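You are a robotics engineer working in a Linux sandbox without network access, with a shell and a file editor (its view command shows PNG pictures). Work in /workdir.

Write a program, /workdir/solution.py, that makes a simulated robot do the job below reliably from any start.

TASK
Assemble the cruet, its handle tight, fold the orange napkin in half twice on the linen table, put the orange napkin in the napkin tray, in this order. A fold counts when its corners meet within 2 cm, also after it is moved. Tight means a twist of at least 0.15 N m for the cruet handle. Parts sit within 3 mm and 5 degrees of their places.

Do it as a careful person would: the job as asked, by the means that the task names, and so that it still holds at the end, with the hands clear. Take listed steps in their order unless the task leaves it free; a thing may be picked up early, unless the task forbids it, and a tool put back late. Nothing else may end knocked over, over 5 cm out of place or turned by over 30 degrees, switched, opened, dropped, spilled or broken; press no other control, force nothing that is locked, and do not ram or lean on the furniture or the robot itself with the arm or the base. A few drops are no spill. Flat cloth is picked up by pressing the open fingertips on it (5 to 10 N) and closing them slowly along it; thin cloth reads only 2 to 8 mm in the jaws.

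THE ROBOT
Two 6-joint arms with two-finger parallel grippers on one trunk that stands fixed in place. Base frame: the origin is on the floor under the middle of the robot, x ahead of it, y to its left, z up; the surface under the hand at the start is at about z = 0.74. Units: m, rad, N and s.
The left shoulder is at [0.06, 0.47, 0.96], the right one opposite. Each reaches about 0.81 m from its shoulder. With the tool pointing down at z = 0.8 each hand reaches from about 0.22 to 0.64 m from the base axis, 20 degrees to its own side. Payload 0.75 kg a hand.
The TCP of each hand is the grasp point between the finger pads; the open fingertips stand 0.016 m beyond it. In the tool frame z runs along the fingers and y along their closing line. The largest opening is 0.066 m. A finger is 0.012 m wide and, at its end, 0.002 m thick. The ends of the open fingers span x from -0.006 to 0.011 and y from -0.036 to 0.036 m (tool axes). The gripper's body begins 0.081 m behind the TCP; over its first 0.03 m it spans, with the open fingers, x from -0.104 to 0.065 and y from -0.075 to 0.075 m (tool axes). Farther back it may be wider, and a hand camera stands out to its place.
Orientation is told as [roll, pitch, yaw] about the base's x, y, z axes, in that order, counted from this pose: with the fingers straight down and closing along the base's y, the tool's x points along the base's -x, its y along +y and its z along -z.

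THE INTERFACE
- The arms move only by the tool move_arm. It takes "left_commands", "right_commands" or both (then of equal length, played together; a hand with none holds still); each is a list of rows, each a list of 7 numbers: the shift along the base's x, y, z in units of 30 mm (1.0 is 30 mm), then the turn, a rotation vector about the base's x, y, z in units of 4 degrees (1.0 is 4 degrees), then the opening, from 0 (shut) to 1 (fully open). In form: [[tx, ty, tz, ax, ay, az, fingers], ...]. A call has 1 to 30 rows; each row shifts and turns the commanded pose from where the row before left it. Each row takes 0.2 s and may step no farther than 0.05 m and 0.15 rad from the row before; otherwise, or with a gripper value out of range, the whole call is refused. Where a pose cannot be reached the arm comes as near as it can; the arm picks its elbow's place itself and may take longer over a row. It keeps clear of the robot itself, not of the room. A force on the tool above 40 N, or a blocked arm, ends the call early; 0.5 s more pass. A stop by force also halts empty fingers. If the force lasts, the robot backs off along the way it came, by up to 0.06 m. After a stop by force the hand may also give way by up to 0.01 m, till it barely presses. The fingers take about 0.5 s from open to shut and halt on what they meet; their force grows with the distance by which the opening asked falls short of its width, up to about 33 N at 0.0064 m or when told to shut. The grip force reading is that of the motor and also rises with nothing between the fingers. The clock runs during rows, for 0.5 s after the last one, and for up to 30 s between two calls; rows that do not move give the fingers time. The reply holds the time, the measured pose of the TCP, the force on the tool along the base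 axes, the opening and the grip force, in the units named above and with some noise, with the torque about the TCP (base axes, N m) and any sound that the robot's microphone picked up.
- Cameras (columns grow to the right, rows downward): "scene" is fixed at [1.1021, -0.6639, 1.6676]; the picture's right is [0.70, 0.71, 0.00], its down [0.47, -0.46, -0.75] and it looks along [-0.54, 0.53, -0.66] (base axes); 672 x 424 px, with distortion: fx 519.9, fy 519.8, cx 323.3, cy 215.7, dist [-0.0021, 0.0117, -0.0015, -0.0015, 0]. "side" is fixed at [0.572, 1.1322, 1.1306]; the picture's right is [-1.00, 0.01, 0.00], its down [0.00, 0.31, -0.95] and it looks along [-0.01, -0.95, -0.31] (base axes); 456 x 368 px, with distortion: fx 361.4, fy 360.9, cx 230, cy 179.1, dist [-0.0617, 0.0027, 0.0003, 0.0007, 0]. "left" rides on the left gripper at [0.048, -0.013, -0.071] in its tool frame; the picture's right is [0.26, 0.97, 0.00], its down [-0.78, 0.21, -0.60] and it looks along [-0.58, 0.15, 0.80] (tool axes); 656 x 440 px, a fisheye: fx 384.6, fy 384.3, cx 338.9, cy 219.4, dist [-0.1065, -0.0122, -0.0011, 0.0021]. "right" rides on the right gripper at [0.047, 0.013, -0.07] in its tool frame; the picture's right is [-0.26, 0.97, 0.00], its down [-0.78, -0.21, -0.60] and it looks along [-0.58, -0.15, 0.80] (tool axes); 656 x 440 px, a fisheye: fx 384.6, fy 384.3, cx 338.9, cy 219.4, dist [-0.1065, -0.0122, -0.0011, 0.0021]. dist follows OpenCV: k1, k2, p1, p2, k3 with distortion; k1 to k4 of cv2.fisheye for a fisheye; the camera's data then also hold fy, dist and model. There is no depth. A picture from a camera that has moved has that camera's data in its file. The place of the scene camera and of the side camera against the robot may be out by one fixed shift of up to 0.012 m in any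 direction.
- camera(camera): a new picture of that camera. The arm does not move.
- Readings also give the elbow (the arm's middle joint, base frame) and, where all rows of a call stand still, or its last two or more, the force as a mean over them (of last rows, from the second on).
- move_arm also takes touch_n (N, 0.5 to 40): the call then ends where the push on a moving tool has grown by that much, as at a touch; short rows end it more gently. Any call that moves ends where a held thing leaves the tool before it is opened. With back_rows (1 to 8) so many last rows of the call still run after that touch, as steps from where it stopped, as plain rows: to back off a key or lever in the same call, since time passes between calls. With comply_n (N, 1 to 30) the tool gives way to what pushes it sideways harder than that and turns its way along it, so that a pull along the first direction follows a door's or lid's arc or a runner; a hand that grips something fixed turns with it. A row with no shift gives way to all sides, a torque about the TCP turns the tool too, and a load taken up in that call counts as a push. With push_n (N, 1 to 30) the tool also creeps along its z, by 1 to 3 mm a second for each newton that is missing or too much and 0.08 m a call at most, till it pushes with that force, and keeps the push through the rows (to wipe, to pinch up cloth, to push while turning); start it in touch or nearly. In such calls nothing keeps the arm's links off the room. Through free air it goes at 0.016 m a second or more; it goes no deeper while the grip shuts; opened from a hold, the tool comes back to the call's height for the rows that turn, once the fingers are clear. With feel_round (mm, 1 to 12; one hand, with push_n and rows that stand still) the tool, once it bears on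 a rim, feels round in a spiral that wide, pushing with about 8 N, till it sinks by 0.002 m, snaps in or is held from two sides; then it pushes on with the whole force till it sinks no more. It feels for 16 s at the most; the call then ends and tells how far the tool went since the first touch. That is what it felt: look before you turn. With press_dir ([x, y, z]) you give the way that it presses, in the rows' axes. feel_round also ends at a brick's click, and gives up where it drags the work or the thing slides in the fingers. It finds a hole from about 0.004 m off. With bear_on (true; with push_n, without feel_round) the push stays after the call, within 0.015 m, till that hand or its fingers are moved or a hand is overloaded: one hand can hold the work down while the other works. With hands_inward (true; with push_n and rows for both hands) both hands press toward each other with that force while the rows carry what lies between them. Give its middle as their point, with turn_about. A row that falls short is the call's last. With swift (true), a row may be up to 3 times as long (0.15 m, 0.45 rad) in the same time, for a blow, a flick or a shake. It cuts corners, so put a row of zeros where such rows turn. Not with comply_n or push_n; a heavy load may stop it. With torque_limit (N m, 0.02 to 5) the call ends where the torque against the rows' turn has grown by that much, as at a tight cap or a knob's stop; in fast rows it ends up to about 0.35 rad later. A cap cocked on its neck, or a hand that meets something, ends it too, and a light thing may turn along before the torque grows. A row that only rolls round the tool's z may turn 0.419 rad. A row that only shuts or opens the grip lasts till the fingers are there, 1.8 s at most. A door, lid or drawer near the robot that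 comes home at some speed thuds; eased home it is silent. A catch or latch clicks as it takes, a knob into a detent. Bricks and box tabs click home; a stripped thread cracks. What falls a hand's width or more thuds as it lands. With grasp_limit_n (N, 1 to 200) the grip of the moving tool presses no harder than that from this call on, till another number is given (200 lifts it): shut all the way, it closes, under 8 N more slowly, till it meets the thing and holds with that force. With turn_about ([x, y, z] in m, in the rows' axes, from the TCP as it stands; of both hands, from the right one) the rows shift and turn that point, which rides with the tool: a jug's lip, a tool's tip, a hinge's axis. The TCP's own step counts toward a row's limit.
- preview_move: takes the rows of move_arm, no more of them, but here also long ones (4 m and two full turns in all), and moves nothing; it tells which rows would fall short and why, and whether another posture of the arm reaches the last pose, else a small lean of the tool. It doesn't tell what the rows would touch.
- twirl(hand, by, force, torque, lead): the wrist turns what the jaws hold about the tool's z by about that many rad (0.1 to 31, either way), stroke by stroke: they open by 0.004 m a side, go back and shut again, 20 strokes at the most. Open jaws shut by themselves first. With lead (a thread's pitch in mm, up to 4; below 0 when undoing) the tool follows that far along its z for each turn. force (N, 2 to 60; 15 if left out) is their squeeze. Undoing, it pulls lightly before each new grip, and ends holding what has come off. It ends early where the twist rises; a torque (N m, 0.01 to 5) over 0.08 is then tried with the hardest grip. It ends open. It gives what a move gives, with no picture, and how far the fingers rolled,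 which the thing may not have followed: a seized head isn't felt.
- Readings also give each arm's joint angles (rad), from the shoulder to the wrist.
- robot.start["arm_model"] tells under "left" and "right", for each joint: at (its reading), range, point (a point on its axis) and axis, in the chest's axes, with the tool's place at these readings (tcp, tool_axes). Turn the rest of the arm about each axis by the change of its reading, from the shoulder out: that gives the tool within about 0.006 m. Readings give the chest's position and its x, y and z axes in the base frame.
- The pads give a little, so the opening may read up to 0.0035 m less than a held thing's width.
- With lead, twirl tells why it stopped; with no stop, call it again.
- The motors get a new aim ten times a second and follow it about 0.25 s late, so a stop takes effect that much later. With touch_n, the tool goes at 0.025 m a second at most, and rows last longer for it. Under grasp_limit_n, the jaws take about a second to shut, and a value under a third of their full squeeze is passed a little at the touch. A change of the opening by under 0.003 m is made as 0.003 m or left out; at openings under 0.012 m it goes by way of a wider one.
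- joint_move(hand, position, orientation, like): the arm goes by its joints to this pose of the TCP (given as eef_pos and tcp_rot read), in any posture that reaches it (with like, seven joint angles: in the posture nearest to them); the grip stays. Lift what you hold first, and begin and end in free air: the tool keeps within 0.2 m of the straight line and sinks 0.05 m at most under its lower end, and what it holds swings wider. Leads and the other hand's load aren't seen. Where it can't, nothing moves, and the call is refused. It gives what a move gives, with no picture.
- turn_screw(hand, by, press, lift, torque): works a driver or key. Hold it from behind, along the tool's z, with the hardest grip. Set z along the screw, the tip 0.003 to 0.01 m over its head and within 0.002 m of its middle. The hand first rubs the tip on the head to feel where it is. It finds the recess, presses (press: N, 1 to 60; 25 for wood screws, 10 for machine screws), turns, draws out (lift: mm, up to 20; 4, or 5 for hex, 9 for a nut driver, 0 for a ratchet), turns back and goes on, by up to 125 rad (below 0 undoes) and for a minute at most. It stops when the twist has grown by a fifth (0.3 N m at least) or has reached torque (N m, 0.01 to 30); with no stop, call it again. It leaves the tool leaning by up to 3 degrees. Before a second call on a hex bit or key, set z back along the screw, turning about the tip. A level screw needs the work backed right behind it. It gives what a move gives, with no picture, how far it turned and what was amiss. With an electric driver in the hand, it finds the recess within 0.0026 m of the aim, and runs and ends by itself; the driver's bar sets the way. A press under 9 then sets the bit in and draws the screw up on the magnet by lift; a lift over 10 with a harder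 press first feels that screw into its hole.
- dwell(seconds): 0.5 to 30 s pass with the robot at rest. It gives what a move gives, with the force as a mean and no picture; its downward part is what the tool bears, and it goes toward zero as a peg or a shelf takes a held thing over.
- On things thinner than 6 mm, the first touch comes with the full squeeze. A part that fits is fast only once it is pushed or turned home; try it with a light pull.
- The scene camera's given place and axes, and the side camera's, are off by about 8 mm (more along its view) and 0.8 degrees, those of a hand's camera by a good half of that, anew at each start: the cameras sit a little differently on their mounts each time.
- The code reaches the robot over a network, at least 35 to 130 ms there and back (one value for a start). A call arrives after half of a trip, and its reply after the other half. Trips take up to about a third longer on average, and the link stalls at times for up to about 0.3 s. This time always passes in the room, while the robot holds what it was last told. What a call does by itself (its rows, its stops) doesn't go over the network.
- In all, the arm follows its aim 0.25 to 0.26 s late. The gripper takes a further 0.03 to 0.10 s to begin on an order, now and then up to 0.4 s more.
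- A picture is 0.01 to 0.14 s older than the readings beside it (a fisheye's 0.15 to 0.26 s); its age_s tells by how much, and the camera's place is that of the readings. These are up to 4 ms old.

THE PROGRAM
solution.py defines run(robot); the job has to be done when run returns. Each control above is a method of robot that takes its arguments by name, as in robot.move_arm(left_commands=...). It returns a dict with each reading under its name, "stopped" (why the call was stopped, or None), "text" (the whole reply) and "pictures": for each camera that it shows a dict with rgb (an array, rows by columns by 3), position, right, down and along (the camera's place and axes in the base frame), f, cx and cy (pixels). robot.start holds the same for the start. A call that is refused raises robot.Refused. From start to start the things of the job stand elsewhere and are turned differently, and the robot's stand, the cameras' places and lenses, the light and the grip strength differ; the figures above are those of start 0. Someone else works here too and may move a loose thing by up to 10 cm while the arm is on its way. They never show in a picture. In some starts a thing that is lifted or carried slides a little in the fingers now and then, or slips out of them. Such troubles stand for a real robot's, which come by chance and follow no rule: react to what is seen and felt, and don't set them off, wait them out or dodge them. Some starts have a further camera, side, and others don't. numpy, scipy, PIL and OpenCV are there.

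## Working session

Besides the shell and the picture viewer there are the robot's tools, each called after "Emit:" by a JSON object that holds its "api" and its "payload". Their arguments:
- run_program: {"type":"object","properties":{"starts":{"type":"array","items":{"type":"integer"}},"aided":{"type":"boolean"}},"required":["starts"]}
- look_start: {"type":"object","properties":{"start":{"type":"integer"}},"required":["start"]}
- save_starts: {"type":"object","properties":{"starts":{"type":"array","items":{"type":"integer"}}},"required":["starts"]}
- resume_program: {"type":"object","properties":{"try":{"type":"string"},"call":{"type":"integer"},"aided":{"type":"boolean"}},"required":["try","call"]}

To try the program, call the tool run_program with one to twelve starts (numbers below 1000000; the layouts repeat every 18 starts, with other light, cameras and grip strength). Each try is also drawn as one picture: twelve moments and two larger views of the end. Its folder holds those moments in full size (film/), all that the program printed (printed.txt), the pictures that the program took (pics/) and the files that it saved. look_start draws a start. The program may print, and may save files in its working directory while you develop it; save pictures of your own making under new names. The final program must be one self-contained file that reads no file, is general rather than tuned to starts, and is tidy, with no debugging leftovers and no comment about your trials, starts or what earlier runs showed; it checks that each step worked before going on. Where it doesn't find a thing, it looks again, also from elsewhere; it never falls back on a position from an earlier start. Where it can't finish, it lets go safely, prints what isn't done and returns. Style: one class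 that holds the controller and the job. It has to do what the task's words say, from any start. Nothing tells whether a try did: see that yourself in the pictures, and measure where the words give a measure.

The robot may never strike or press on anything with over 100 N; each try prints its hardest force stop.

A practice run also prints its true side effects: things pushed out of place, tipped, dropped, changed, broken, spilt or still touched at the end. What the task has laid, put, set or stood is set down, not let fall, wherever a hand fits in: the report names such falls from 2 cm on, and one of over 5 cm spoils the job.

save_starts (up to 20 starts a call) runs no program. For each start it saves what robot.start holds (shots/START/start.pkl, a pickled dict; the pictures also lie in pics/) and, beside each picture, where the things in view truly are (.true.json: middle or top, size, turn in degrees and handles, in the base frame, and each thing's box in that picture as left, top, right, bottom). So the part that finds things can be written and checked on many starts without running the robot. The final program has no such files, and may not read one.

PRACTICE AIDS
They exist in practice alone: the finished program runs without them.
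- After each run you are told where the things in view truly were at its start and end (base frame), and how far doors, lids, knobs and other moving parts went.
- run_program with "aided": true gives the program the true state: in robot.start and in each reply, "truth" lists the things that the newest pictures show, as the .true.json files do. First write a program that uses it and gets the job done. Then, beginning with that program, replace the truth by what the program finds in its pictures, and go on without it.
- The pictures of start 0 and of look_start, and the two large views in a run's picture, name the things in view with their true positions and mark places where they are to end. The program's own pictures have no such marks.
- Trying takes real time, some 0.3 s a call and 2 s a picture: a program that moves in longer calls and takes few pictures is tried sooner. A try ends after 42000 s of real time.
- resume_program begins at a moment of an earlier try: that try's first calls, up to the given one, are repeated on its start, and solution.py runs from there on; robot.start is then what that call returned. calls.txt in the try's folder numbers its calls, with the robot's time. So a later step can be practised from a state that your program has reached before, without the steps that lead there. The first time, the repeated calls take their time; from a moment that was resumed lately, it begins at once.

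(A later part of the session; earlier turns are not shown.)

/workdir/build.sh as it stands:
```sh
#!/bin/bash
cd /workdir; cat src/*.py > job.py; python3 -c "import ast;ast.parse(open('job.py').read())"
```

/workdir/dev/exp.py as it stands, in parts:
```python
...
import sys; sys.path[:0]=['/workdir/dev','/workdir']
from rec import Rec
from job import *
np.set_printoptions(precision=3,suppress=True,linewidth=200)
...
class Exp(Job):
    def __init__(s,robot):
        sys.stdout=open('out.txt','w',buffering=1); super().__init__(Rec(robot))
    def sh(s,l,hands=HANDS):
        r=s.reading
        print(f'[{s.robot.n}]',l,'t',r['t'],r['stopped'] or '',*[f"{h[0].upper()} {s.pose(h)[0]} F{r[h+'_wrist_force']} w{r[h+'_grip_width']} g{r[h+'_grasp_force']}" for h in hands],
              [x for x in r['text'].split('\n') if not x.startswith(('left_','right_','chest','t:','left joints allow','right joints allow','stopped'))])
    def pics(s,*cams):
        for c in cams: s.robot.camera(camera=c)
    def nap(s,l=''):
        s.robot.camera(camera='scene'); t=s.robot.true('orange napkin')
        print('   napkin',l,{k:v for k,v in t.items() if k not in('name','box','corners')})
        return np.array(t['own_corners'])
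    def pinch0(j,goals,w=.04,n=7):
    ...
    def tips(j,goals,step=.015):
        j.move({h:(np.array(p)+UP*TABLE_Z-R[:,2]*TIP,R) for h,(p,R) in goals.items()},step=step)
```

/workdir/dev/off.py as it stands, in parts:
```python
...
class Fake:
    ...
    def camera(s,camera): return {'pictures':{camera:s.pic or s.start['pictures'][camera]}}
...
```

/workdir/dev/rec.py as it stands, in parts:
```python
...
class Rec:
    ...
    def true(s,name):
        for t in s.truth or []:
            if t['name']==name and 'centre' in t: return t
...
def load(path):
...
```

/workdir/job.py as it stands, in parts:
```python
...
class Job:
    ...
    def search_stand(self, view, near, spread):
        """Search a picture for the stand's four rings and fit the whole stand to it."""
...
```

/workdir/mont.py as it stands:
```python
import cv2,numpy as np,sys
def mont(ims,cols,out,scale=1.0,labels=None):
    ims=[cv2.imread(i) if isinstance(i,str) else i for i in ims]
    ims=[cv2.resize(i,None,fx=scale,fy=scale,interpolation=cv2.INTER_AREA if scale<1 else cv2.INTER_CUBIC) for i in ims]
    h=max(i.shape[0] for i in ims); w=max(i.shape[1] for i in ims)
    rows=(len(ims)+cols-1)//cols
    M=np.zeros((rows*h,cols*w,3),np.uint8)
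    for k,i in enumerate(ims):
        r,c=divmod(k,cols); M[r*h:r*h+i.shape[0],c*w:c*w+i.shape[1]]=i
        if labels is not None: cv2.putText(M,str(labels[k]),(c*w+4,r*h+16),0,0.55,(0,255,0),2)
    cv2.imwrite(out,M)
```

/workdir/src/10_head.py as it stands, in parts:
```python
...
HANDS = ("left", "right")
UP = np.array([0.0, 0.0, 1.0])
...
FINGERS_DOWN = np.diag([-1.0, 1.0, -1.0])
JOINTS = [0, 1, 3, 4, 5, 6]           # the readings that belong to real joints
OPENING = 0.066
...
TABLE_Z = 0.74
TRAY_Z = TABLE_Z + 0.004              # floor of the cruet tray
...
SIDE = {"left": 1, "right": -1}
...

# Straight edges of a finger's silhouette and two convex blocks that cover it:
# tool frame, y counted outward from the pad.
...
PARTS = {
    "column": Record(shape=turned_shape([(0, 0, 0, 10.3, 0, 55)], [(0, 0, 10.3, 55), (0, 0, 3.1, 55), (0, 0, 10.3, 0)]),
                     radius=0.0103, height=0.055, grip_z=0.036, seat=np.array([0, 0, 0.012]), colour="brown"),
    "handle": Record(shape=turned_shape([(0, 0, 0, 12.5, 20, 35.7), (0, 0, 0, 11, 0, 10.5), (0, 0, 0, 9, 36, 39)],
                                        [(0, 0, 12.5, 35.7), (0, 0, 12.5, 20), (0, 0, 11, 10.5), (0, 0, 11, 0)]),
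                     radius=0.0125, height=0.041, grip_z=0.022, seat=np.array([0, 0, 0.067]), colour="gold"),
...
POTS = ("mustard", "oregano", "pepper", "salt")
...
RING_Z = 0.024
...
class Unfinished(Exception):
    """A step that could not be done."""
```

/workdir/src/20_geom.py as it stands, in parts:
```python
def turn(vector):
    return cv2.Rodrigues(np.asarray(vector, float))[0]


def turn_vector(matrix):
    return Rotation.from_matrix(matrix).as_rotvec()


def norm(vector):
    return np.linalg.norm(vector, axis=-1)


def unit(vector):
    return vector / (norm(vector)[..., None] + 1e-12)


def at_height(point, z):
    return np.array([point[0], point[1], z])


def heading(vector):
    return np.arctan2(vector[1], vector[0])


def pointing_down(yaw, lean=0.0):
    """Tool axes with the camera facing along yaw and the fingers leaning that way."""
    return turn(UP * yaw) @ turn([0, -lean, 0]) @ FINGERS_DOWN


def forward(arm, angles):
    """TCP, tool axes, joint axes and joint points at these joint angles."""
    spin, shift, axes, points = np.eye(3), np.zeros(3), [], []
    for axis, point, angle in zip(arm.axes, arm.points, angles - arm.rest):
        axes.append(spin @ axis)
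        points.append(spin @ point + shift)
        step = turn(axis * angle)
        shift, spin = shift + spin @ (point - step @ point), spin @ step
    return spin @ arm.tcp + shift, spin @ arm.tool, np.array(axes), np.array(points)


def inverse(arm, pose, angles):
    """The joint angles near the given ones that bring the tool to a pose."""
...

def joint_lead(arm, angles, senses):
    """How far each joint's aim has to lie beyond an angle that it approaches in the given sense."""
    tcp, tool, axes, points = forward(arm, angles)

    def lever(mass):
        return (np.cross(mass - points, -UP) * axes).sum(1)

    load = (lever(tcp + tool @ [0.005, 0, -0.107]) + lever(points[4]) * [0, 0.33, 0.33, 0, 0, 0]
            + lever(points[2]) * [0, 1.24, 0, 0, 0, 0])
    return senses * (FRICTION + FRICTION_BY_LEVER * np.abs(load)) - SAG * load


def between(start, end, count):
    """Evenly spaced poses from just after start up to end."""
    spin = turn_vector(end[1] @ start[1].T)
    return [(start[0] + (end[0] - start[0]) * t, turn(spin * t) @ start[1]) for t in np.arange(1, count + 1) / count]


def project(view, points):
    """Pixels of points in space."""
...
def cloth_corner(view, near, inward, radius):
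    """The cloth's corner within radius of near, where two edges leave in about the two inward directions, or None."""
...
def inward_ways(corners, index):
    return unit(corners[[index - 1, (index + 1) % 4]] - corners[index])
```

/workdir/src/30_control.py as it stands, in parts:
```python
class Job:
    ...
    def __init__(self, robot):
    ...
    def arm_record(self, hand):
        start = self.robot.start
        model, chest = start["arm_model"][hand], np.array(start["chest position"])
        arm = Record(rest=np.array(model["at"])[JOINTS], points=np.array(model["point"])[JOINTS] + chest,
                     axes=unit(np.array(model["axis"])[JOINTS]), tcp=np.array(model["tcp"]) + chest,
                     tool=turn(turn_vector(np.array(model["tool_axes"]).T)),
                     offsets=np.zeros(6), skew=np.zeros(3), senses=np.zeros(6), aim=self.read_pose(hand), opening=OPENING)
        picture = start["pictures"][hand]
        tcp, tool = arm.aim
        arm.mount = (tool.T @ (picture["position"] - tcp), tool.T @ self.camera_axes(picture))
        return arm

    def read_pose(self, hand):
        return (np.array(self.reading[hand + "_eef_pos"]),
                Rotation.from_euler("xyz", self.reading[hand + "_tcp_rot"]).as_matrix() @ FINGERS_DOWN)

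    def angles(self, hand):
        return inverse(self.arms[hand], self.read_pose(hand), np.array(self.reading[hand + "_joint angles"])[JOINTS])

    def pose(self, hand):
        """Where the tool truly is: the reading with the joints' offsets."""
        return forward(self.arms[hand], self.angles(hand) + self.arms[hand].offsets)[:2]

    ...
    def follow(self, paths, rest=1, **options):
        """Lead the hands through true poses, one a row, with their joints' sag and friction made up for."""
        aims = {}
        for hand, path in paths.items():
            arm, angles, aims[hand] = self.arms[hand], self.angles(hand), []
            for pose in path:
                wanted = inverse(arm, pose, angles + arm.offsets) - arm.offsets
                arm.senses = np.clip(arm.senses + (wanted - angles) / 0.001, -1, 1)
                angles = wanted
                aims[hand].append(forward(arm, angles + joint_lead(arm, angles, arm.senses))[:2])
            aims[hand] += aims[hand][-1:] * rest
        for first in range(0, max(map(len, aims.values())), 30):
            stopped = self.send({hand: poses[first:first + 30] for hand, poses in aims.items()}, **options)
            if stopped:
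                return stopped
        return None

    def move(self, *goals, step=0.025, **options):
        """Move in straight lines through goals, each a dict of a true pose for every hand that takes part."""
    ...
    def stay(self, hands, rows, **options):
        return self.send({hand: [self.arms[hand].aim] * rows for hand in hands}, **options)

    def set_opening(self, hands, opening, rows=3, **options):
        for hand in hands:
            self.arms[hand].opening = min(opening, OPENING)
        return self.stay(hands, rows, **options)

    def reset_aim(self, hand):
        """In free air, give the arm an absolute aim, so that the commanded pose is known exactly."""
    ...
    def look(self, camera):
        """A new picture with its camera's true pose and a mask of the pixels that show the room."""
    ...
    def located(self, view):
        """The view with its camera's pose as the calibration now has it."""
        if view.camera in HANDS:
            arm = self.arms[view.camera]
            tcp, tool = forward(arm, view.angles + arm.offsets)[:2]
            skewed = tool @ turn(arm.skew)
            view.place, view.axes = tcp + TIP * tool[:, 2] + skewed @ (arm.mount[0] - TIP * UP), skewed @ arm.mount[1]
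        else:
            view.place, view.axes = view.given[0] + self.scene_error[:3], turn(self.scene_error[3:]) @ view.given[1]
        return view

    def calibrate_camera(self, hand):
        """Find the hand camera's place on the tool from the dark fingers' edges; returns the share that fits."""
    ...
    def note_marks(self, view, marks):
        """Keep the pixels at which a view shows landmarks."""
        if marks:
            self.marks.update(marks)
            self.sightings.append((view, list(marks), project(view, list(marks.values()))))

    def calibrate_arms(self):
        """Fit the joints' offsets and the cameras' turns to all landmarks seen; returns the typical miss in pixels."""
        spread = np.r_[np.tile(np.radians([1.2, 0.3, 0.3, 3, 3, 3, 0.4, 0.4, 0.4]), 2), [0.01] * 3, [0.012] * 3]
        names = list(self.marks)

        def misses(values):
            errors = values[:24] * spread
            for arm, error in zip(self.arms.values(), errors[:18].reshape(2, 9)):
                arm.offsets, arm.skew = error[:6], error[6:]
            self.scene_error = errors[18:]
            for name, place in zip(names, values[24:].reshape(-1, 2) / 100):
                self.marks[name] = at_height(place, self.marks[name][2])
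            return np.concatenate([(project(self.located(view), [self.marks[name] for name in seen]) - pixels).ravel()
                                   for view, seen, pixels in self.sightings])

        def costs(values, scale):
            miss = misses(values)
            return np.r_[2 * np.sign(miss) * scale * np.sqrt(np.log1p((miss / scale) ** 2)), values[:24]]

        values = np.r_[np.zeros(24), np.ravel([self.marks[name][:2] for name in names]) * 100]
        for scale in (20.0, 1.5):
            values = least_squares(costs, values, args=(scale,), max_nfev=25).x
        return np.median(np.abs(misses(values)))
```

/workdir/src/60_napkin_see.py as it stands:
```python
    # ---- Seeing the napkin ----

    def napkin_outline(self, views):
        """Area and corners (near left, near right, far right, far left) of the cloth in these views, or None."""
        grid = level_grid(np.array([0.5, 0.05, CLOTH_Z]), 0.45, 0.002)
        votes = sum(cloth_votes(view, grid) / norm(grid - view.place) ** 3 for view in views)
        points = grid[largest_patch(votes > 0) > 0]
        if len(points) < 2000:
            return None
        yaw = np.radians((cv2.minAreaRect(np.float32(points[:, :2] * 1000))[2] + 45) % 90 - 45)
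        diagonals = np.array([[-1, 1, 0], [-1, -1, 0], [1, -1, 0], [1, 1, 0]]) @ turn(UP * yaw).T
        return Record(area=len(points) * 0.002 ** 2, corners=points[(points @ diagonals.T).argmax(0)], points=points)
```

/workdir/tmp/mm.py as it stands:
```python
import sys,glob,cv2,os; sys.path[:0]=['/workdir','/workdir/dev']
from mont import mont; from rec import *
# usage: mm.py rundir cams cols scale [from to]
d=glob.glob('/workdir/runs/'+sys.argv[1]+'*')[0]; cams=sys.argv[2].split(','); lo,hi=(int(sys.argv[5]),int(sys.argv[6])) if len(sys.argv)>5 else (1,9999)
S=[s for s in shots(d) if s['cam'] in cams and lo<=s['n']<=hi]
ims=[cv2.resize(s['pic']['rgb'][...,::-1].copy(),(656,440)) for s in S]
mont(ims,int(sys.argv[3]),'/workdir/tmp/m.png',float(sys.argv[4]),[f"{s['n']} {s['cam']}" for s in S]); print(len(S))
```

```bash
cd /workdir && python3 - <<'EOF'
p='src/20_geom.py'; s=open(p).read()
s=s.replace('''def joint_lead(arm''','''def with_errors(chain, errors):
    """A chain with offsets of its six joints, a shift of its tool at rest and a tilt of its base."""
    bent = Record(**{**vars(chain), "rest": chain.rest - errors[:6]})
    tilt = turn([*errors[9:11], 0])
    shift = chain.tcp + errors[6:9] - tilt @ forward(bent, chain.rest)[0]
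    return Record(rest=bent.rest, points=chain.points @ tilt.T + shift, axes=chain.axes @ tilt.T,
                  tcp=tilt @ chain.tcp + shift, tool=tilt @ chain.tool)


def joint_lead(arm''')
a=s.index('def forward(arm'); b=s.index('def between')
import re
s=s[:a]+re.sub(r'\barm\b','chain',s[a:b])+s[b:]
s=s.replace('''def pointing_down(yaw, lean''','''def bearing(yaw):
    return np.array([np.cos(yaw), np.sin(yaw), 0.0])


def pointing_down(yaw, lean''')
s=s.replace('''def forward(chain''','''def viewpoint(target, height, yaw, back):
    """A tool pose at a height over the table from which the hand's camera sees a target."""
    return at_height(target - back * bearing(yaw), TABLE_Z + height), pointing_down(yaw)


def forward(chain''')
open(p,'w').write(s)

p='src/10_head.py'; s=open(p).read()
s=s.replace('''# Straight edges of a finger''','''# How far an arm may be from its model (joints, shift, base tilt, turn of its camera), and the scene camera.
ARM_DOUBT = np.r_[np.radians([1.2, 0.5, 0.5, 3, 3, 3]), [0.004] * 3, np.radians([0.3, 0.3, 0.4, 0.4, 0.4])]
SCENE_DOUBT = np.r_[[0.01] * 3, [0.012] * 3]

# Straight edges of a finger''')
open(p,'w').write(s)

p='src/30_control.py'; s=open(p).read()
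old=s[s.index("        arm = Record(rest="):s.index('        picture = start["pictures"][hand]')]
s=s.replace(old,'''        chain = Record(rest=np.array(model["at"])[JOINTS], points=np.array(model["point"])[JOINTS] + chest,
                       axes=unit(np.array(model["axis"])[JOINTS]), tcp=np.array(model["tcp"]) + chest,
                       tool=turn(turn_vector(np.array(model["tool_axes"]).T)))
        arm = Record(read=chain, true=chain, skew=np.zeros(3), senses=np.zeros(6), aim=self.read_pose(hand),
                     opening=OPENING)
''')
s=s.replace('return inverse(self.arms[hand], self','return inverse(self.arms[hand].read, self')
s=s.replace('''        """Where the tool truly is: the reading with the joints' offsets."""
        return forward(self.arms[hand], self.angles(hand) + self.arms[hand].offsets)[:2]''','''        """Where the tool truly is."""
        return forward(self.arms[hand].true, self.angles(hand))[:2]''')
s=s.replace("inverse(arm, pose, angles + arm.offsets) - arm.offsets","inverse(arm.true, pose, angles)")
s=s.replace("forward(arm, angles + joint_lead(arm, angles, arm.senses))","forward(arm.read, angles + joint_lead(arm.read, angles, arm.senses))")
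s=s.replace("forward(arm, view.angles + arm.offsets)","forward(arm.true, view.angles)")
old=s[s.index("    def calibrate_arms"):]
s=s.replace(old,'''    def calibrate_arms(self):
        """Fit the arms' and cameras' errors to all landmarks seen; returns the share of sightings that agree."""
        doubt, names = np.r_[ARM_DOUBT, ARM_DOUBT, SCENE_DOUBT], list(self.marks)

        def misses(values):
            *arm_errors, self.scene_error = np.split(values[:len(doubt)] * doubt, [len(ARM_DOUBT), -6])
            for arm, errors in zip(self.arms.values(), arm_errors):
                arm.true, arm.skew = with_errors(arm.read, errors), errors[-3:]
            for name, place in zip(names, values[len(doubt):].reshape(-1, 2) / 100):
                self.marks[name] = at_height(place, self.marks[name][2])
            return np.concatenate([(project(self.located(view), [self.marks[name] for name in seen]) - pixels).ravel()
                                   for view, seen, pixels in self.sightings])

        def costs(values, scale):
            miss = misses(values)
            return np.r_[2 * np.sign(miss) * scale * np.sqrt(np.log1p((miss / scale) ** 2)), values[:len(doubt)]]

        values = np.r_[np.zeros(len(doubt)), np.ravel([self.marks[name][:2] for name in names]) * 100]
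        for scale in (20.0, 1.5):
            values = least_squares(costs, values, args=(scale,), max_nfev=25).x
        return np.mean(np.abs(misses(values)) < 2)

''')
open(p,'w').write(s)
EOF
cat > src/45_survey.py <<'EOF'
    def find_stand(self):
        """Look for the cruet stand from where the right hand is, then from above the right half of the table."""
        for spot in (None, (0.42, -0.35), (0.3, -0.25), (0.3, -0.5), (0.55, -0.45), (0.52, -0.2)):
            if spot:
                self.move({"right": (at_height(spot, TABLE_Z + 0.27), FINGERS_DOWN)}, step=0.04)
            view = self.look("right")
            fit = self.search_stand(view, view.place + 0.13 * bearing(heading(view.axes[:, 2])), ROUGH)
            if fit.support > 0.6:
                return fit
        raise Unfinished("the cruet stand is not to be seen")

    def sight_marks(self, camera, stand, corners):
        """Take a picture and note the napkin's corners and the stand's rings in it."""
        view, marks = self.look(camera), {}
        for index, corner in enumerate(corners):
            corner = cloth_corner(view, corner, inward_ways(corners, index), 0.07)
            if corner is not None:
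                marks[index] = corner
        if norm(view.place - stand) < 0.33:
            fit = self.search_stand(view, stand, ROUGH)
            if fit.support > 0.6 and fit.count > 250:
                for name in POTS:
                    ray = fit.place + fit.axes @ at_height(PARTS[name].seat, RING_Z) - view.place
                    marks[name] = view.place + ray * (TRAY_Z + RING_Z - view.place[2]) / ray[2]
        self.note_marks(view, marks)

    def survey(self):
        """Look at the stand and the napkin from several sides, to learn where the hands and cameras truly are."""
        for hand in HANDS:
            self.reset_aim(hand)
        uncalibrated = set(HANDS)
        for _ in range(3):
            self.sightings, self.marks = [], {}
            stand, corners = self.find_stand().place, self.find_napkin().corners
            near, left, right = (corners[0] + corners[1]) / 2, (corners[0] + corners[3]) / 2, corners[1:3].mean(0)
            self.sight_marks("scene", stand, corners)
            for stations in (((near, 0.23, 0.0, 0.02), (stand, 0.14, 0.0, 0.05)),
                             ((corners[0], 0.12, -0.8, 0.05), (stand, 0.14, -1.2, 0.05)),
                             ((left, 0.23, -1.57, 0.04), (stand, 0.14, 1.2, 0.05)),
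                             ((corners[3], 0.12, -0.8, 0.08), (right, 0.23, 1.57, 0.04)),
                             ((left, 0.2, 0.0, 0.17), (corners[1], 0.16, 0.8, 0.05)),
                             ((corners[0], 0.25, -0.8, 0.02), (stand, 0.22, 0.2, 0.15))):
                self.move({hand: viewpoint(*station) for hand, station in zip(HANDS, stations)}, step=0.04)
                uncalibrated = {hand for hand in sorted(uncalibrated) if self.calibrate_camera(hand) < 0.85}
                for hand in HANDS:
                    self.sight_marks(hand, stand, corners)
            if self.calibrate_arms() > 0.9 and all(name in self.marks for name in POTS):
                return
        raise Unfinished("the cameras' views do not agree")

EOF
cat >> src/60_napkin_see.py <<'EOF'
    def find_napkin(self):
        napkin = self.napkin_outline([self.look("scene")])
        if not napkin:
            raise Unfinished("the napkin is not to be seen")
        return napkin

EOF
./build.sh
python3 - <<'EOF'
p='/workdir/dev/exp.py'; s=open(p).read()
s=s.replace('''    def __init__(s,robot):
        sys.stdout=open('out.txt','w',buffering=1); super().__init__(Rec(robot))
''','''    def __init__(s,robot,state=None):
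        sys.stdout=open('out.txt','w',buffering=1)
        if state and robot.start['t']>0:
            s.robot=Rec(robot); d=pickle.load(open(glob.glob('/workdir/runs/'+state+'.pkl')[0],'rb')); s.robot.n=d.pop('n'); vars(s).update(d)
        else: super().__init__(Rec(robot))
    def save(s,tag):
        pickle.dump(dict({k:v for k,v in vars(s).items() if k not in('robot','sightings')},n=s.robot.n,sightings=[]),open(f'{tag}.pkl','wb')); print('SAVED',tag,'call',s.robot.n)
    def calibrate_arms(s):
        r=super().calibrate_arms(); print('calib',r,*[np.degrees(a.read.rest-a.true.rest).round(1) for a in s.arms.values()],[(v.camera[0],len(n)) for v,n,_ in s.sightings]); return r
''').replace('from rec import Rec','from rec import Rec\nimport pickle,glob')
s=s.replace("[x for x in r['text'].split('\\n') if not x.startswith(('left_','right_','chest','t:','left joints allow','right joints allow','stopped'))])","*[x for x in r['text'].split('\\n') if not x.startswith(('left_','right_','chest','t:','left joints allow','right joints allow','stopped'))])")
s=s.replace('''print('   napkin',l,{k:v for k,v in t.items() if k not in('name','box','corners')})''','''print('   napkin',l,(np.array(t['own_corners'])*1000-[0,0,740]).round().astype(int).tolist(),{k:v for k,v in t.items() if k not in('name','box','corners','own_corners','centre')})''')
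open(p,'w').write(s)
EOF
cat > solution.py <<'EOF'
import sys; sys.path[:0]=['/workdir/dev']
from exp import *
def run(robot):
    j=Exp(robot); j.survey(); j.save('survey')
    j.nap(); C=np.array([j.marks[i] for i in range(4)]); print(C)
    u=unit(C[3]+C[2]-C[0]-C[1]); v=np.cross(UP,u); yaw=heading(u); C[:,2]=0
    R={h:pointing_down(yaw-SIDE[h]*np.pi/2) for h in HANDS}
    P=dict(left=C[0]+u*.008-v*.016,right=C[1]+u*.008+v*.036)
    j.pinch0({h:(P[h],R[h]) for h in HANDS},w=.03); j.nap()
    j.tips({h:(P[h]+UP*.04,R[h]) for h in HANDS}); j.sh('lift'); j.pics('left','right'); j.nap()
    j.tips({h:(P[h]+UP*.05-u*.12,R[h]) for h in HANDS}); j.sh('drag'); j.nap()
    P={h:P[h]-u*.12 for h in HANDS}
    for t,z in((.3,.13),(.55,.15),(.8,.09),(.96,.012)):
        j.tips({h:(P[h]+u*.325*t+UP*z,R[h]) for h in HANDS}); j.sh(t); j.nap()
    j.pics('left','right'); j.save('laid')
    j.set_opening(HANDS,.03); j.sh('open'); j.pics('left','right'); j.nap()
    j.tips({h:(P[h]+u*.325*t+UP*.1,R[h]) for h in HANDS}); j.pics('left','right','side'); j.nap(); j.save('fold1')
    j.reading=j.robot.dwell(seconds=10); j.nap()
EOF
```

```text
(no output)
```

Emit:
{"api": "run_program", "payload": {"starts": [0], "aided": true}}

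```text
start 0: the program crashed; ended at 2 s after 3 calls; force stops 0; side effects: none; picture: runs/008_start0/film.png
truly, at the start (base frame, m): salt pot middle [0.355, -0.272, 0.775], turned -90.0 degrees; pepper pot middle [0.355, -0.342, 0.775], turned -90.0 degrees; oregano pot middle [0.433, -0.45, 0.775], turned -90.0 degrees; mustard pot middle [0.352, -0.418, 0.775], turned -90.0 degrees; cruet column middle [0.5, -0.45, 0.771], turned -90.0 degrees; cruet handle middle [0.55, -0.42, 0.764], turned -90.0 degrees; orange napkin middle [0.452, 0.001, 0.741], its own corners [[0.273, 0.178, 0.741], [0.278, -0.178, 0.741], [0.629, -0.172, 0.741], [0.625, 0.174, 0.741]], 98% lying open; linen table top [0.545, -0.02, 0.74], turned -90.0 degrees; napkin tray top [0.445, 0.32, 0.745], turned -90.0 degrees; cruet tray middle [0.445, -0.36, 0.746], turned -90.0 degrees; cruet stand middle [0.489, -0.324, 0.783], turned -90.0 degrees; napkin tray middle [0.445, 0.32, 0.755], turned -90.0 degrees
truly, at the end (base frame, m): salt pot middle [0.355, -0.272, 0.775], turned -90.0 degrees; pepper pot middle [0.355, -0.342, 0.775], turned -90.0 degrees; oregano pot middle [0.433, -0.45, 0.775], turned -90.0 degrees; mustard pot middle [0.352, -0.418, 0.775], turned -90.0 degrees; cruet column middle [0.5, -0.45, 0.771], turned -90.0 degrees; cruet handle middle [0.55, -0.42, 0.764], turned -90.0 degrees; orange napkin middle [0.452, 0.001, 0.741], its own corners [[0.273, 0.178, 0.741], [0.278, -0.178, 0.741], [0.629, -0.172, 0.741], [0.625, 0.174, 0.741]], 98% lying open; linen table top [0.545, -0.02, 0.74], turned -90.0 degrees; napkin tray top [0.445, 0.32, 0.745], turned -90.0 degrees; cruet tray middle [0.445, -0.36, 0.746], turned -90.0 degrees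; cruet stand middle [0.489, -0.324, 0.783], turned -90.0 degrees; napkin tray middle [0.445, 0.32, 0.755], turned -90.0 degrees
Traceback (most recent call last):
  File "solution.py", line 4, in run
    j=Exp(robot); j.survey(); j.save('survey')
                  ~~~~~~~~^^
  File "/workdir/job.py", line 688, in survey
    stand, corners = self.find_stand().place, self.find_napkin().corners
                     ~~~~~~~~~~~~~~~^^
  File "/workdir/job.py", line 661, in find_stand
    fit = self.search_stand(view, view.place + 0.13 * bearing(heading(view.axes[:, 2])), ROUGH)
                                                                                         ^^^^^
NameError: name 'ROUGH' is not defined
```

```bash
cd /workdir && cat runs/008_start0/out.txt | cut -c1-300; python3 tmp/mm.py 008 left,right 4 .6 28 99
```

```text
Traceback (most recent call last):
  File "/workdir/tmp/mm.py", line 7, in <module>
    mont(ims,int(sys.argv[3]),'/workdir/tmp/m.png',float(sys.argv[4]),[f"{s['n']} {s['cam']}" for s in S]); print(len(S))
    ~~~~^^^^^^^^^^^^^^^^^^^^^^^^^^^^^^^^^^^^^^^^^^^^^^^^^^^^^^^^^^^^^^^^^^^^^^^^^^^^^^^^^^^^^^^^^^^^^^^^^^
  File "/workdir/mont.py", line 5, in mont
    h=max(i.shape[0] for i in ims); w=max(i.shape[1] for i in ims)
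ValueError: max() iterable argument is empty
```

View /workdir/tmp/m.png

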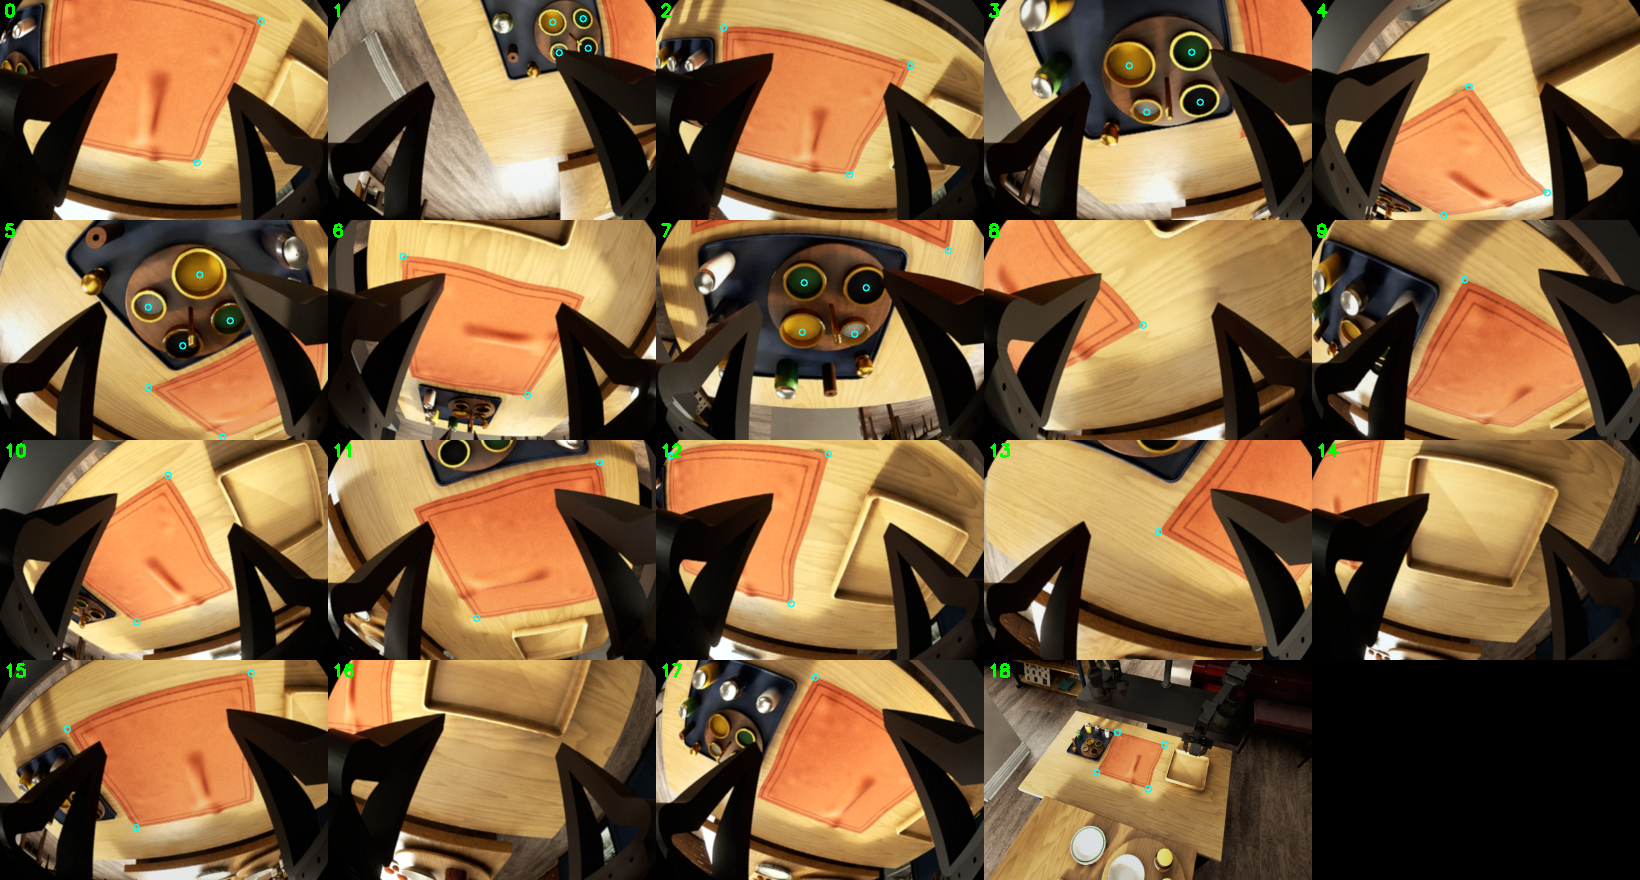

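```bash
cd /workdir && python3 - <<'EOF'
p='src/10_head.py'; s=open(p).read()
s=s.replace('''SCENE_DOUBT = np.r_[[0.01] * 3, [0.012] * 3]
''','''SCENE_DOUBT = np.r_[[0.01] * 3, [0.012] * 3]

# How far a thing's place (3) and turn (3) may be from where it is expected.
ROUGH = [0.02, 0.02, 0.01, 0.06, 0.06, 0.2]
''')
open(p,'w').write(s)
EOF
cat > dev/lint.py <<'EOF'
import sys,ast,builtins,re; sys.path.insert(0,'/workdir')
import job
src=open('/workdir/job.py').read(); tree=ast.parse(src)
import symtable
def walk(t):
    for s in t.get_symbols():
        if s.is_global() and s.is_referenced() and not hasattr(job,s.get_name()) and not hasattr(builtins,s.get_name()): print('UNDEFINED',s.get_name(),'in',t.get_name())
    for c in t.get_children(): walk(c)
walk(symtable.symtable(src,'job','exec'))
st={n.attr for n in ast.walk(tree) if isinstance(n,ast.Attribute) and isinstance(n.ctx,ast.Store)}
for n in set(re.findall(r'self\.(\w+)',src)):
    if not hasattr(job.Job,n) and n not in st: print('NO ATTR',n)
if len(sys.argv)>1:
    for n in [k for k in list(vars(job))+list(vars(job.Job)) if not k.startswith('__')]:
        if len(re.findall(r'\b'+n+r'\b',src))<2: print('unused',n)
    for i,l in enumerate(src.split('\n')):
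        if len(l)>120: print('long',i+1)
EOF
echo 'python3 dev/lint.py' >> build.sh; ./build.sh
```

```text
UNDEFINED name in top
UNDEFINED x in top
UNDEFINED y in top
UNDEFINED r in top
UNDEFINED inset in top
UNDEFINED z in top
```

Emit:
{"api": "run_program", "payload": {"starts": [0], "aided": true}}

```text
start 0: the program ran to its end; ended at 70 s after 62 calls; force stops 0; side effects: none; picture: runs/009_start0/film.png
truly, at the start (base frame, m): salt pot middle [0.355, -0.272, 0.775], turned -90.0 degrees; pepper pot middle [0.355, -0.342, 0.775], turned -90.0 degrees; oregano pot middle [0.433, -0.45, 0.775], turned -90.0 degrees; mustard pot middle [0.352, -0.418, 0.775], turned -90.0 degrees; cruet column middle [0.5, -0.45, 0.771], turned -90.0 degrees; cruet handle middle [0.55, -0.42, 0.764], turned -90.0 degrees; orange napkin middle [0.452, 0.001, 0.741], its own corners [[0.273, 0.178, 0.741], [0.278, -0.178, 0.741], [0.629, -0.172, 0.741], [0.625, 0.174, 0.741]], 98% lying open; linen table top [0.545, -0.02, 0.74], turned -90.0 degrees; napkin tray top [0.445, 0.32, 0.745], turned -90.0 degrees; cruet tray middle [0.445, -0.36, 0.746], turned -90.0 degrees; cruet stand middle [0.489, -0.324, 0.783], turned -90.0 degrees; napkin tray middle [0.445, 0.32, 0.755], turned -90.0 degrees
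truly, at the end (base frame, m): salt pot middle [0.355, -0.272, 0.775], turned -90.0 degrees; pepper pot middle [0.355, -0.342, 0.775], turned -90.0 degrees; oregano pot middle [0.433, -0.45, 0.775], turned -90.0 degrees; mustard pot middle [0.352, -0.418, 0.775], turned -90.0 degrees; cruet column middle [0.5, -0.45, 0.771], turned -90.0 degrees; cruet handle middle [0.55, -0.42, 0.764], turned -90.0 degrees; orange napkin middle [0.439, -0.044, 0.744], its own corners [[0.271, 0.053, 0.741], [0.516, -0.18, 0.753], [0.518, -0.24, 0.741], [0.586, 0.105, 0.741]], 60% lying open; linen table top [0.545, -0.02, 0.74], turned -90.0 degrees; napkin tray top [0.445, 0.32, 0.745], turned -90.0 degrees; napkin tray middle [0.445, 0.32, 0.755], turned -90.0 degrees; cruet stand middle [0.489, -0.324, 0.783], turned -90.0 degrees; cruet tray middle [0.445, -0.36, 0.746], turned -90.0 degrees
```

```bash
cd /workdir && cat runs/009_start0/out.txt | cut -c1-300; python3 tmp/mm.py 009 left,right 4 .6 28 99
```

```text
calib 1.0 [ 0.3 -0.5  0.2 -2.5  1.7  1.2] [ 0.7 -0.  -0.  -1.9  1.2 -0.9] [('s', 4), ('l', 3), ('r', 4), ('l', 1), ('r', 4), ('l', 3), ('r', 5), ('l', 1), ('r', 3), ('l', 2), ('r', 2), ('l', 3)]
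SAVED survey call 25
   napkin  [[273, 178, 1], [278, -178, 1], [629, -172, 1], [625, 174, 1]] {'top_z': 0.752, 'lies_open': 0.98}
[[ 0.268  0.177  0.741]
 [ 0.276 -0.179  0.741]
 [ 0.627 -0.172  0.741]
 [ 0.621  0.176  0.741]]
[29] push t 33.4  L [0.277 0.161 0.754] F[-1.3, 1.3, 10.8] w0.0298 g0.2 R [ 0.283 -0.143  0.757] F[0.1, -2.3, 8.0] w0.0299 g0.1
[32] shut t 41.5  L [0.277 0.16  0.754] F[-2.4, 2.1, 9.8] w0.004 g5.1 R [ 0.284 -0.142  0.757] F[-2.1, -4.8, 10.3] w0.0094 g33.3
   napkin  [[277, 176, 0], [279, -166, 20], [607, -187, 1], [619, 168, 1]] {'top_z': 0.76, 'lies_open': 0.95}
[36] lift t 43.6 stopped in row 3 (left hand): the held thing left the tool; the commanded pose is now the measured one L [0.279 0.161 0.794] F[-1.3, 2.8, -0.2] w0.0 g25.8 R [ 0.282 -0.142  0.793] F[-1.1, -1.5, 0.1] w0.0091 g33.3
   napkin  [[266, 175, 1], [278, -166, 56], [607, -187, 1], [618, 168, 1]] {'top_z': 0.796, 'lies_open': 0.96}
[40] drag t 46.1  L [0.193 0.156 0.808] F[4.4, -7.9, -4.3] w0.0 g26.1 R [ 0.201 -0.138  0.809] F[5.7, 8.3, -4.2] w0.0093 g33.3 left hand out of reach, approached as far as the arm can: row 7 (row 7: the arm would meet the robot's body; short by 0.008 m and 0.0 rad) right hand out of reach, approache
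   napkin  [[244, 173, 1], [196, -162, 71], [517, -240, 1], [587, 105, 1]] {'top_z': 0.811, 'lies_open': 0.96}
[42] 0.3 t 48.6  L [0.291 0.156 0.887] F[-0.6, -0.3, -4.9] w0.0 g25.8 R [ 0.297 -0.137  0.889] F[-1.6, 1.7, -5.6] w0.0093 g33.0
   napkin  [[233, 132, 1], [293, -161, 152], [518, -240, 1], [586, 105, 1]] {'top_z': 0.892, 'lies_open': 0.81}
[44] 0.55 t 50.3  L [0.373 0.159 0.908] F[-8.0, 7.3, -1.1] w0.0 g25.3 R [ 0.378 -0.137  0.909] F[-9.5, -6.9, -2.2] w0.0093 g33.1
   napkin  [[248, 85, 1], [375, -161, 172], [518, -240, 1], [586, 105, 1]] {'top_z': 0.912, 'lies_open': 0.68}
[46] 0.8 t 52.5  L [0.455 0.158 0.849] F[-10.9, 7.2, 1.1] w0.0 g25.6 R [ 0.459 -0.137  0.848] F[-11.7, -8.2, 1.9] w0.0093 g32.2
   napkin  [[259, 68, 1], [455, -161, 110], [518, -240, 1], [586, 105, 1]] {'top_z': 0.85, 'lies_open': 0.63}
[48] 0.96 t 54.6  L [0.507 0.158 0.77 ] F[-12.2, 7.5, 2.3] w0.0 g25.5 R [ 0.511 -0.136  0.771] F[-13.4, -9.3, 3.3] w0.0093 g32.2
   napkin  [[271, 53, 1], [507, -160, 32], [518, -240, 1], [586, 105, 1]] {'top_z': 0.772, 'lies_open': 0.6}
SAVED laid call 51
[52] open t 56.5  L [0.508 0.159 0.771] F[-8.1, 5.7, 3.2] w0.0301 g0.0 R [ 0.513 -0.135  0.771] F[-15.2, -10.0, 3.2] w0.0302 g0.0
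   napkin  [[271, 53, 1], [525, -177, 21], [518, -240, 1], [586, 105, 1]] {'top_z': 0.763, 'lies_open': 0.6}
   napkin  [[271, 53, 1], [516, -180, 13], [518, -240, 1], [586, 105, 1]] {'top_z': 0.763, 'lies_open': 0.6}
SAVED fold1 call 60
   napkin  [[271, 53, 1], [516, -180, 13], [518, -240, 1], [586, 105, 1]] {'top_z': 0.763, 'lies_open': 0.6}
12
```

View /workdir/tmp/m.png

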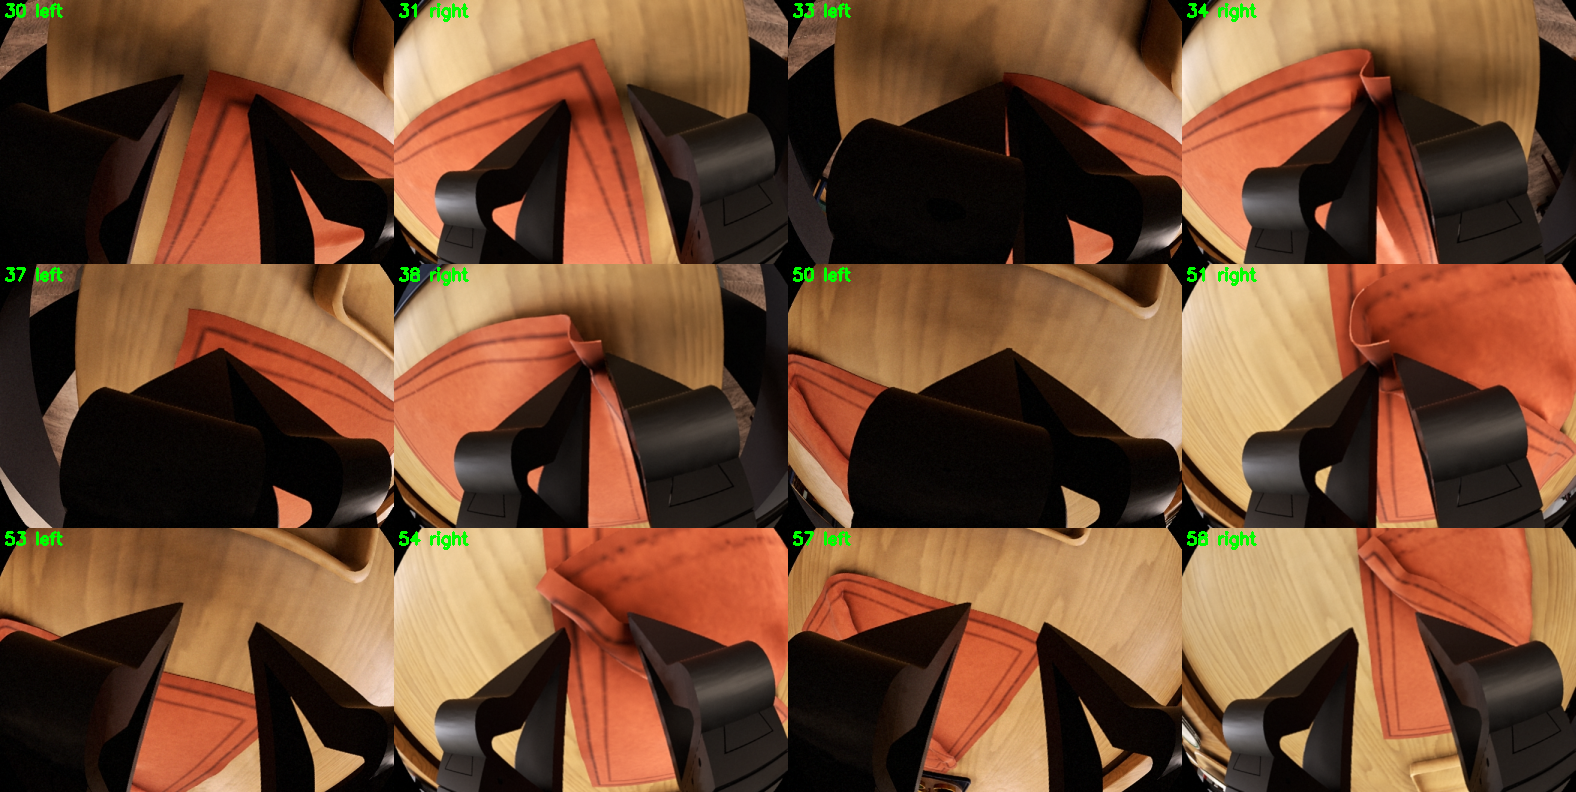

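```bash
cd /workdir && sed -i "s/if s.is_global() and/if t.get_name()!='top' and s.is_global() and/" dev/lint.py; grep -a "^\[40" runs/009_start0/out.txt
```

```text
[40] drag t 46.1  L [0.193 0.156 0.808] F[4.4, -7.9, -4.3] w0.0 g26.1 R [ 0.201 -0.138  0.809] F[5.7, 8.3, -4.2] w0.0093 g33.3 left hand out of reach, approached as far as the arm can: row 7 (row 7: the arm would meet the robot's body; short by 0.008 m and 0.0 rad) right hand out of reach, approached as far as the arm can: row 7 (row 7: the arm would meet the robot's body; short by 0.008 m and 0.0 rad)
```

```bash
cd /workdir
cat > solution.py <<'EOF'
import sys; sys.path[:0]=['/workdir/dev']
from exp import *
def run(robot):
    j=Exp(robot,'009_start0/survey')
    T=j.nap(); C=np.array([j.marks[i] for i in range(4)]); off=(C-T).mean(0)-UP*.741
    u=unit(C[3]+C[2]-C[0]-C[1]); v=np.cross(UP,u); yaw=heading(u); C[:,2]=0
    R=dict(left=pointing_down(yaw),right=pointing_down(yaw+np.pi/4))
    P=dict(left=C[0]+u*.015-v*.030,right=C[1]+u*.03+v*.03)
    j.pinch0({h:(P[h],R[h]) for h in HANDS},w=.05); j.nap()
    j.tips({h:(P[h]+UP*.04,R[h]) for h in HANDS}); j.sh('lift'); j.pics('left','right'); j.nap()
    j.tips({h:(P[h]+UP*.06-u*.08,R[h]) for h in HANDS}); j.sh('drag'); C=j.nap()+off
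    P={h:P[h]-u*.08 for h in HANDS}; Q=dict(left=C[3]-u*.015-v*.030,right=C[2]-u*.03+v*.025)
    for t,z in((.3,.13),(.55,.145),(.8,.09),(1,.015)):
        j.tips({h:(P[h]+(Q[h]-P[h])*t+UP*z,R[h]) for h in HANDS})
    j.sh(t); j.nap();j.pics('left','right'); j.save('laid')
    j.set_opening(HANDS,.05); j.sh('open'); j.pics('left','right'); j.nap()
    j.tips({h:(Q[h]+UP*.08-u*.04,R[h]) for h in HANDS}); j.pics('left','right'); C=j.nap()+off; j.save('fold1')
    j.set_opening(HANDS,.012); C[:,2]=0
    for d in(.02,.007):
        Q=dict(left=C[0]-u*d-v*(d+.004),right=C[1]-u*d+v*d)
        j.tips({h:(Q[h]+UP*.03,R[h]) for h in HANDS}); j.tips({h:(Q[h]+UP*.004,R[h]) for h in HANDS},.008); j.stay(HANDS,8,push_n=6); j.sh('press'); j.nap()
        j.tips({h:(Q[h]+UP*.03,R[h]) for h in HANDS}); j.nap()
    j.tips({h:(Q[h]+UP*.08-u*.04,R[h]) for h in HANDS}); j.pics('left','right'); j.save('flat1')
EOF
```

```text
(no output)
```

Emit:
{"api": "resume_program", "payload": {"try": "009_start0", "call": 25, "aided": true}}

```text
start 0: the program ran to its end; ended at 80 s after 47 calls; force stops 0; side effects: none; picture: runs/010_start0/film.png
truly, at the start (base frame, m): salt pot middle [0.355, -0.272, 0.775], turned -90.0 degrees; pepper pot middle [0.355, -0.342, 0.775], turned -90.0 degrees; oregano pot middle [0.433, -0.45, 0.775], turned -90.0 degrees; mustard pot middle [0.352, -0.418, 0.775], turned -90.0 degrees; cruet column middle [0.5, -0.45, 0.771], turned -90.0 degrees; cruet handle middle [0.55, -0.42, 0.764], turned -90.0 degrees; orange napkin middle [0.452, 0.001, 0.741], its own corners [[0.273, 0.178, 0.741], [0.278, -0.178, 0.741], [0.629, -0.172, 0.741], [0.625, 0.174, 0.741]], 98% lying open; linen table top [0.545, -0.02, 0.74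], turned -90.0 degrees; napkin tray top [0.445, 0.32, 0.745], turned -90.0 degrees; cruet tray middle [0.445, -0.36, 0.746], turned -90.0 degrees; cruet stand middle [0.489, -0.324, 0.783], turned -90.0 degrees; napkin tray middle [0.445, 0.32, 0.755], turned -90.0 degrees
truly, at the end (base frame, m): salt pot middle [0.355, -0.272, 0.775], turned -90.0 degrees; pepper pot middle [0.355, -0.342, 0.775], turned -90.0 degrees; oregano pot middle [0.433, -0.45, 0.775], turned -90.0 degrees; mustard pot middle [0.352, -0.418, 0.775], turned -90.0 degrees; cruet column middle [0.5, -0.45, 0.771], turned -90.0 degrees; cruet handle middle [0.55, -0.42, 0.764], turned -90.0 degrees; orange napkin middle [0.443, 0.055, 0.746], its own corners [[0.537, 0.205, 0.745], [0.268, 0.026, 0.741], [0.554, -0.133, 0.741], [0.537, 0.202, 0.741]], 54% lying open; linen table top [0.545, -0.02, 0.74], turned -90.0 degrees; napkin tray top [0.443, 0.328, 0.745], turned -89.0 degrees; napkin tray middle [0.443, 0.328, 0.755], turned -89.0 degrees
```

```bash
cd /workdir && cat runs/010_start0/out.txt | cut -c1-300; python3 tmp/mm.py 010 left,right 4 .6 26 199
```

```text
   napkin  [[273, 178, 1], [278, -178, 1], [629, -172, 1], [625, 174, 1]] {'top_z': 0.752, 'lies_open': 0.98}
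[29] push t 31.4  L [0.284 0.147 0.754] F[-1.7, 1.4, 9.9] w0.0499 g0.0 R [ 0.306 -0.149  0.757] F[-0.4, -1.7, 9.9] w0.0499 g0.1
[32] shut t 40.5  L [0.285 0.143 0.754] F[0.0, -1.8, 11.6] w0.0018 g31.3 R [ 0.305 -0.146  0.758] F[-3.3, -3.8, 8.6] w0.0 g12.7
   napkin  [[275, 159, 0], [270, -160, 1], [612, -182, 1], [626, 173, 1]] {'top_z': 0.755, 'lies_open': 0.93}
[36] lift t 42.3  L [0.284 0.15  0.795] F[-0.1, -0.8, -6.2] w0.0018 g31.7 R [ 0.305 -0.15   0.795] F[-2.0, -0.3, -6.3] w0.0 g12.2
   napkin  [[273, 160, 27], [251, -148, 1], [604, -176, 1], [622, 177, 1]] {'top_z': 0.793, 'lies_open': 0.94}
[40] drag t 44.7  L [0.202 0.151 0.814] F[3.9, -7.4, -4.3] w0.0018 g31.2 R [ 0.226 -0.15   0.813] F[4.7, 8.1, -4.3] w0.0 g12.5
   napkin  [[191, 162, 47], [213, -136, 1], [565, -127, 1], [534, 202, 1]] {'top_z': 0.813, 'lies_open': 0.88}
[45] 1 t 53.8  L [0.515 0.175 0.768] F[-12.4, 7.6, 2.4] w0.0018 g31.3 R [ 0.531 -0.103  0.77 ] F[-20.2, -14.2, 3.9] w0.0 g12.1
   napkin  [[505, 186, 3], [268, 27, 1], [554, -133, 1], [534, 202, 1]] {'top_z': 0.772, 'lies_open': 0.54}
SAVED laid call 48
[49] open t 55.8  L [0.516 0.174 0.768] F[-10.8, 6.0, 2.4] w0.0504 g0.0 R [ 0.532 -0.103  0.77 ] F[-19.5, -14.4, 2.4] w0.0499 g0.1
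   napkin  [[524, 204, 11], [268, 26, 1], [554, -133, 1], [534, 202, 1]] {'top_z': 0.77, 'lies_open': 0.54}
   napkin  [[528, 206, 12], [268, 26, 1], [554, -133, 1], [534, 202, 1]] {'top_z': 0.771, 'lies_open': 0.54}
SAVED fold1 call 56
[60] press t 68.7  L [0.509 0.181 0.755] F[-5.6, 3.4, 9.9] w0.0122 g0.0 R [0.243 0.046 0.757] F[-7.8, -18.7, 10.2] w0.0122 g0.6
   napkin  [[538, 206, 1], [268, 26, 1], [554, -133, 1], [535, 201, 1]] {'top_z': 0.77, 'lies_open': 0.54}
   napkin  [[535, 205, 3], [268, 26, 1], [554, -133, 1], [535, 202, 1]] {'top_z': 0.77, 'lies_open': 0.54}
[66] press t 75.7  L [0.518 0.189 0.756] F[-8.7, 4.8, 8.4] w0.0123 g0.0 R [0.259 0.036 0.756] F[-4.1, -9.6, 10.1] w0.0122 g0.5
   napkin  [[538, 199, 9], [268, 26, 1], [554, -133, 1], [536, 201, 0]] {'top_z': 0.771, 'lies_open': 0.54}
   napkin  [[537, 205, 6], [268, 26, 1], [554, -133, 1], [537, 202, 1]] {'top_z': 0.771, 'lies_open': 0.54}
SAVED flat1 call 72
14
```

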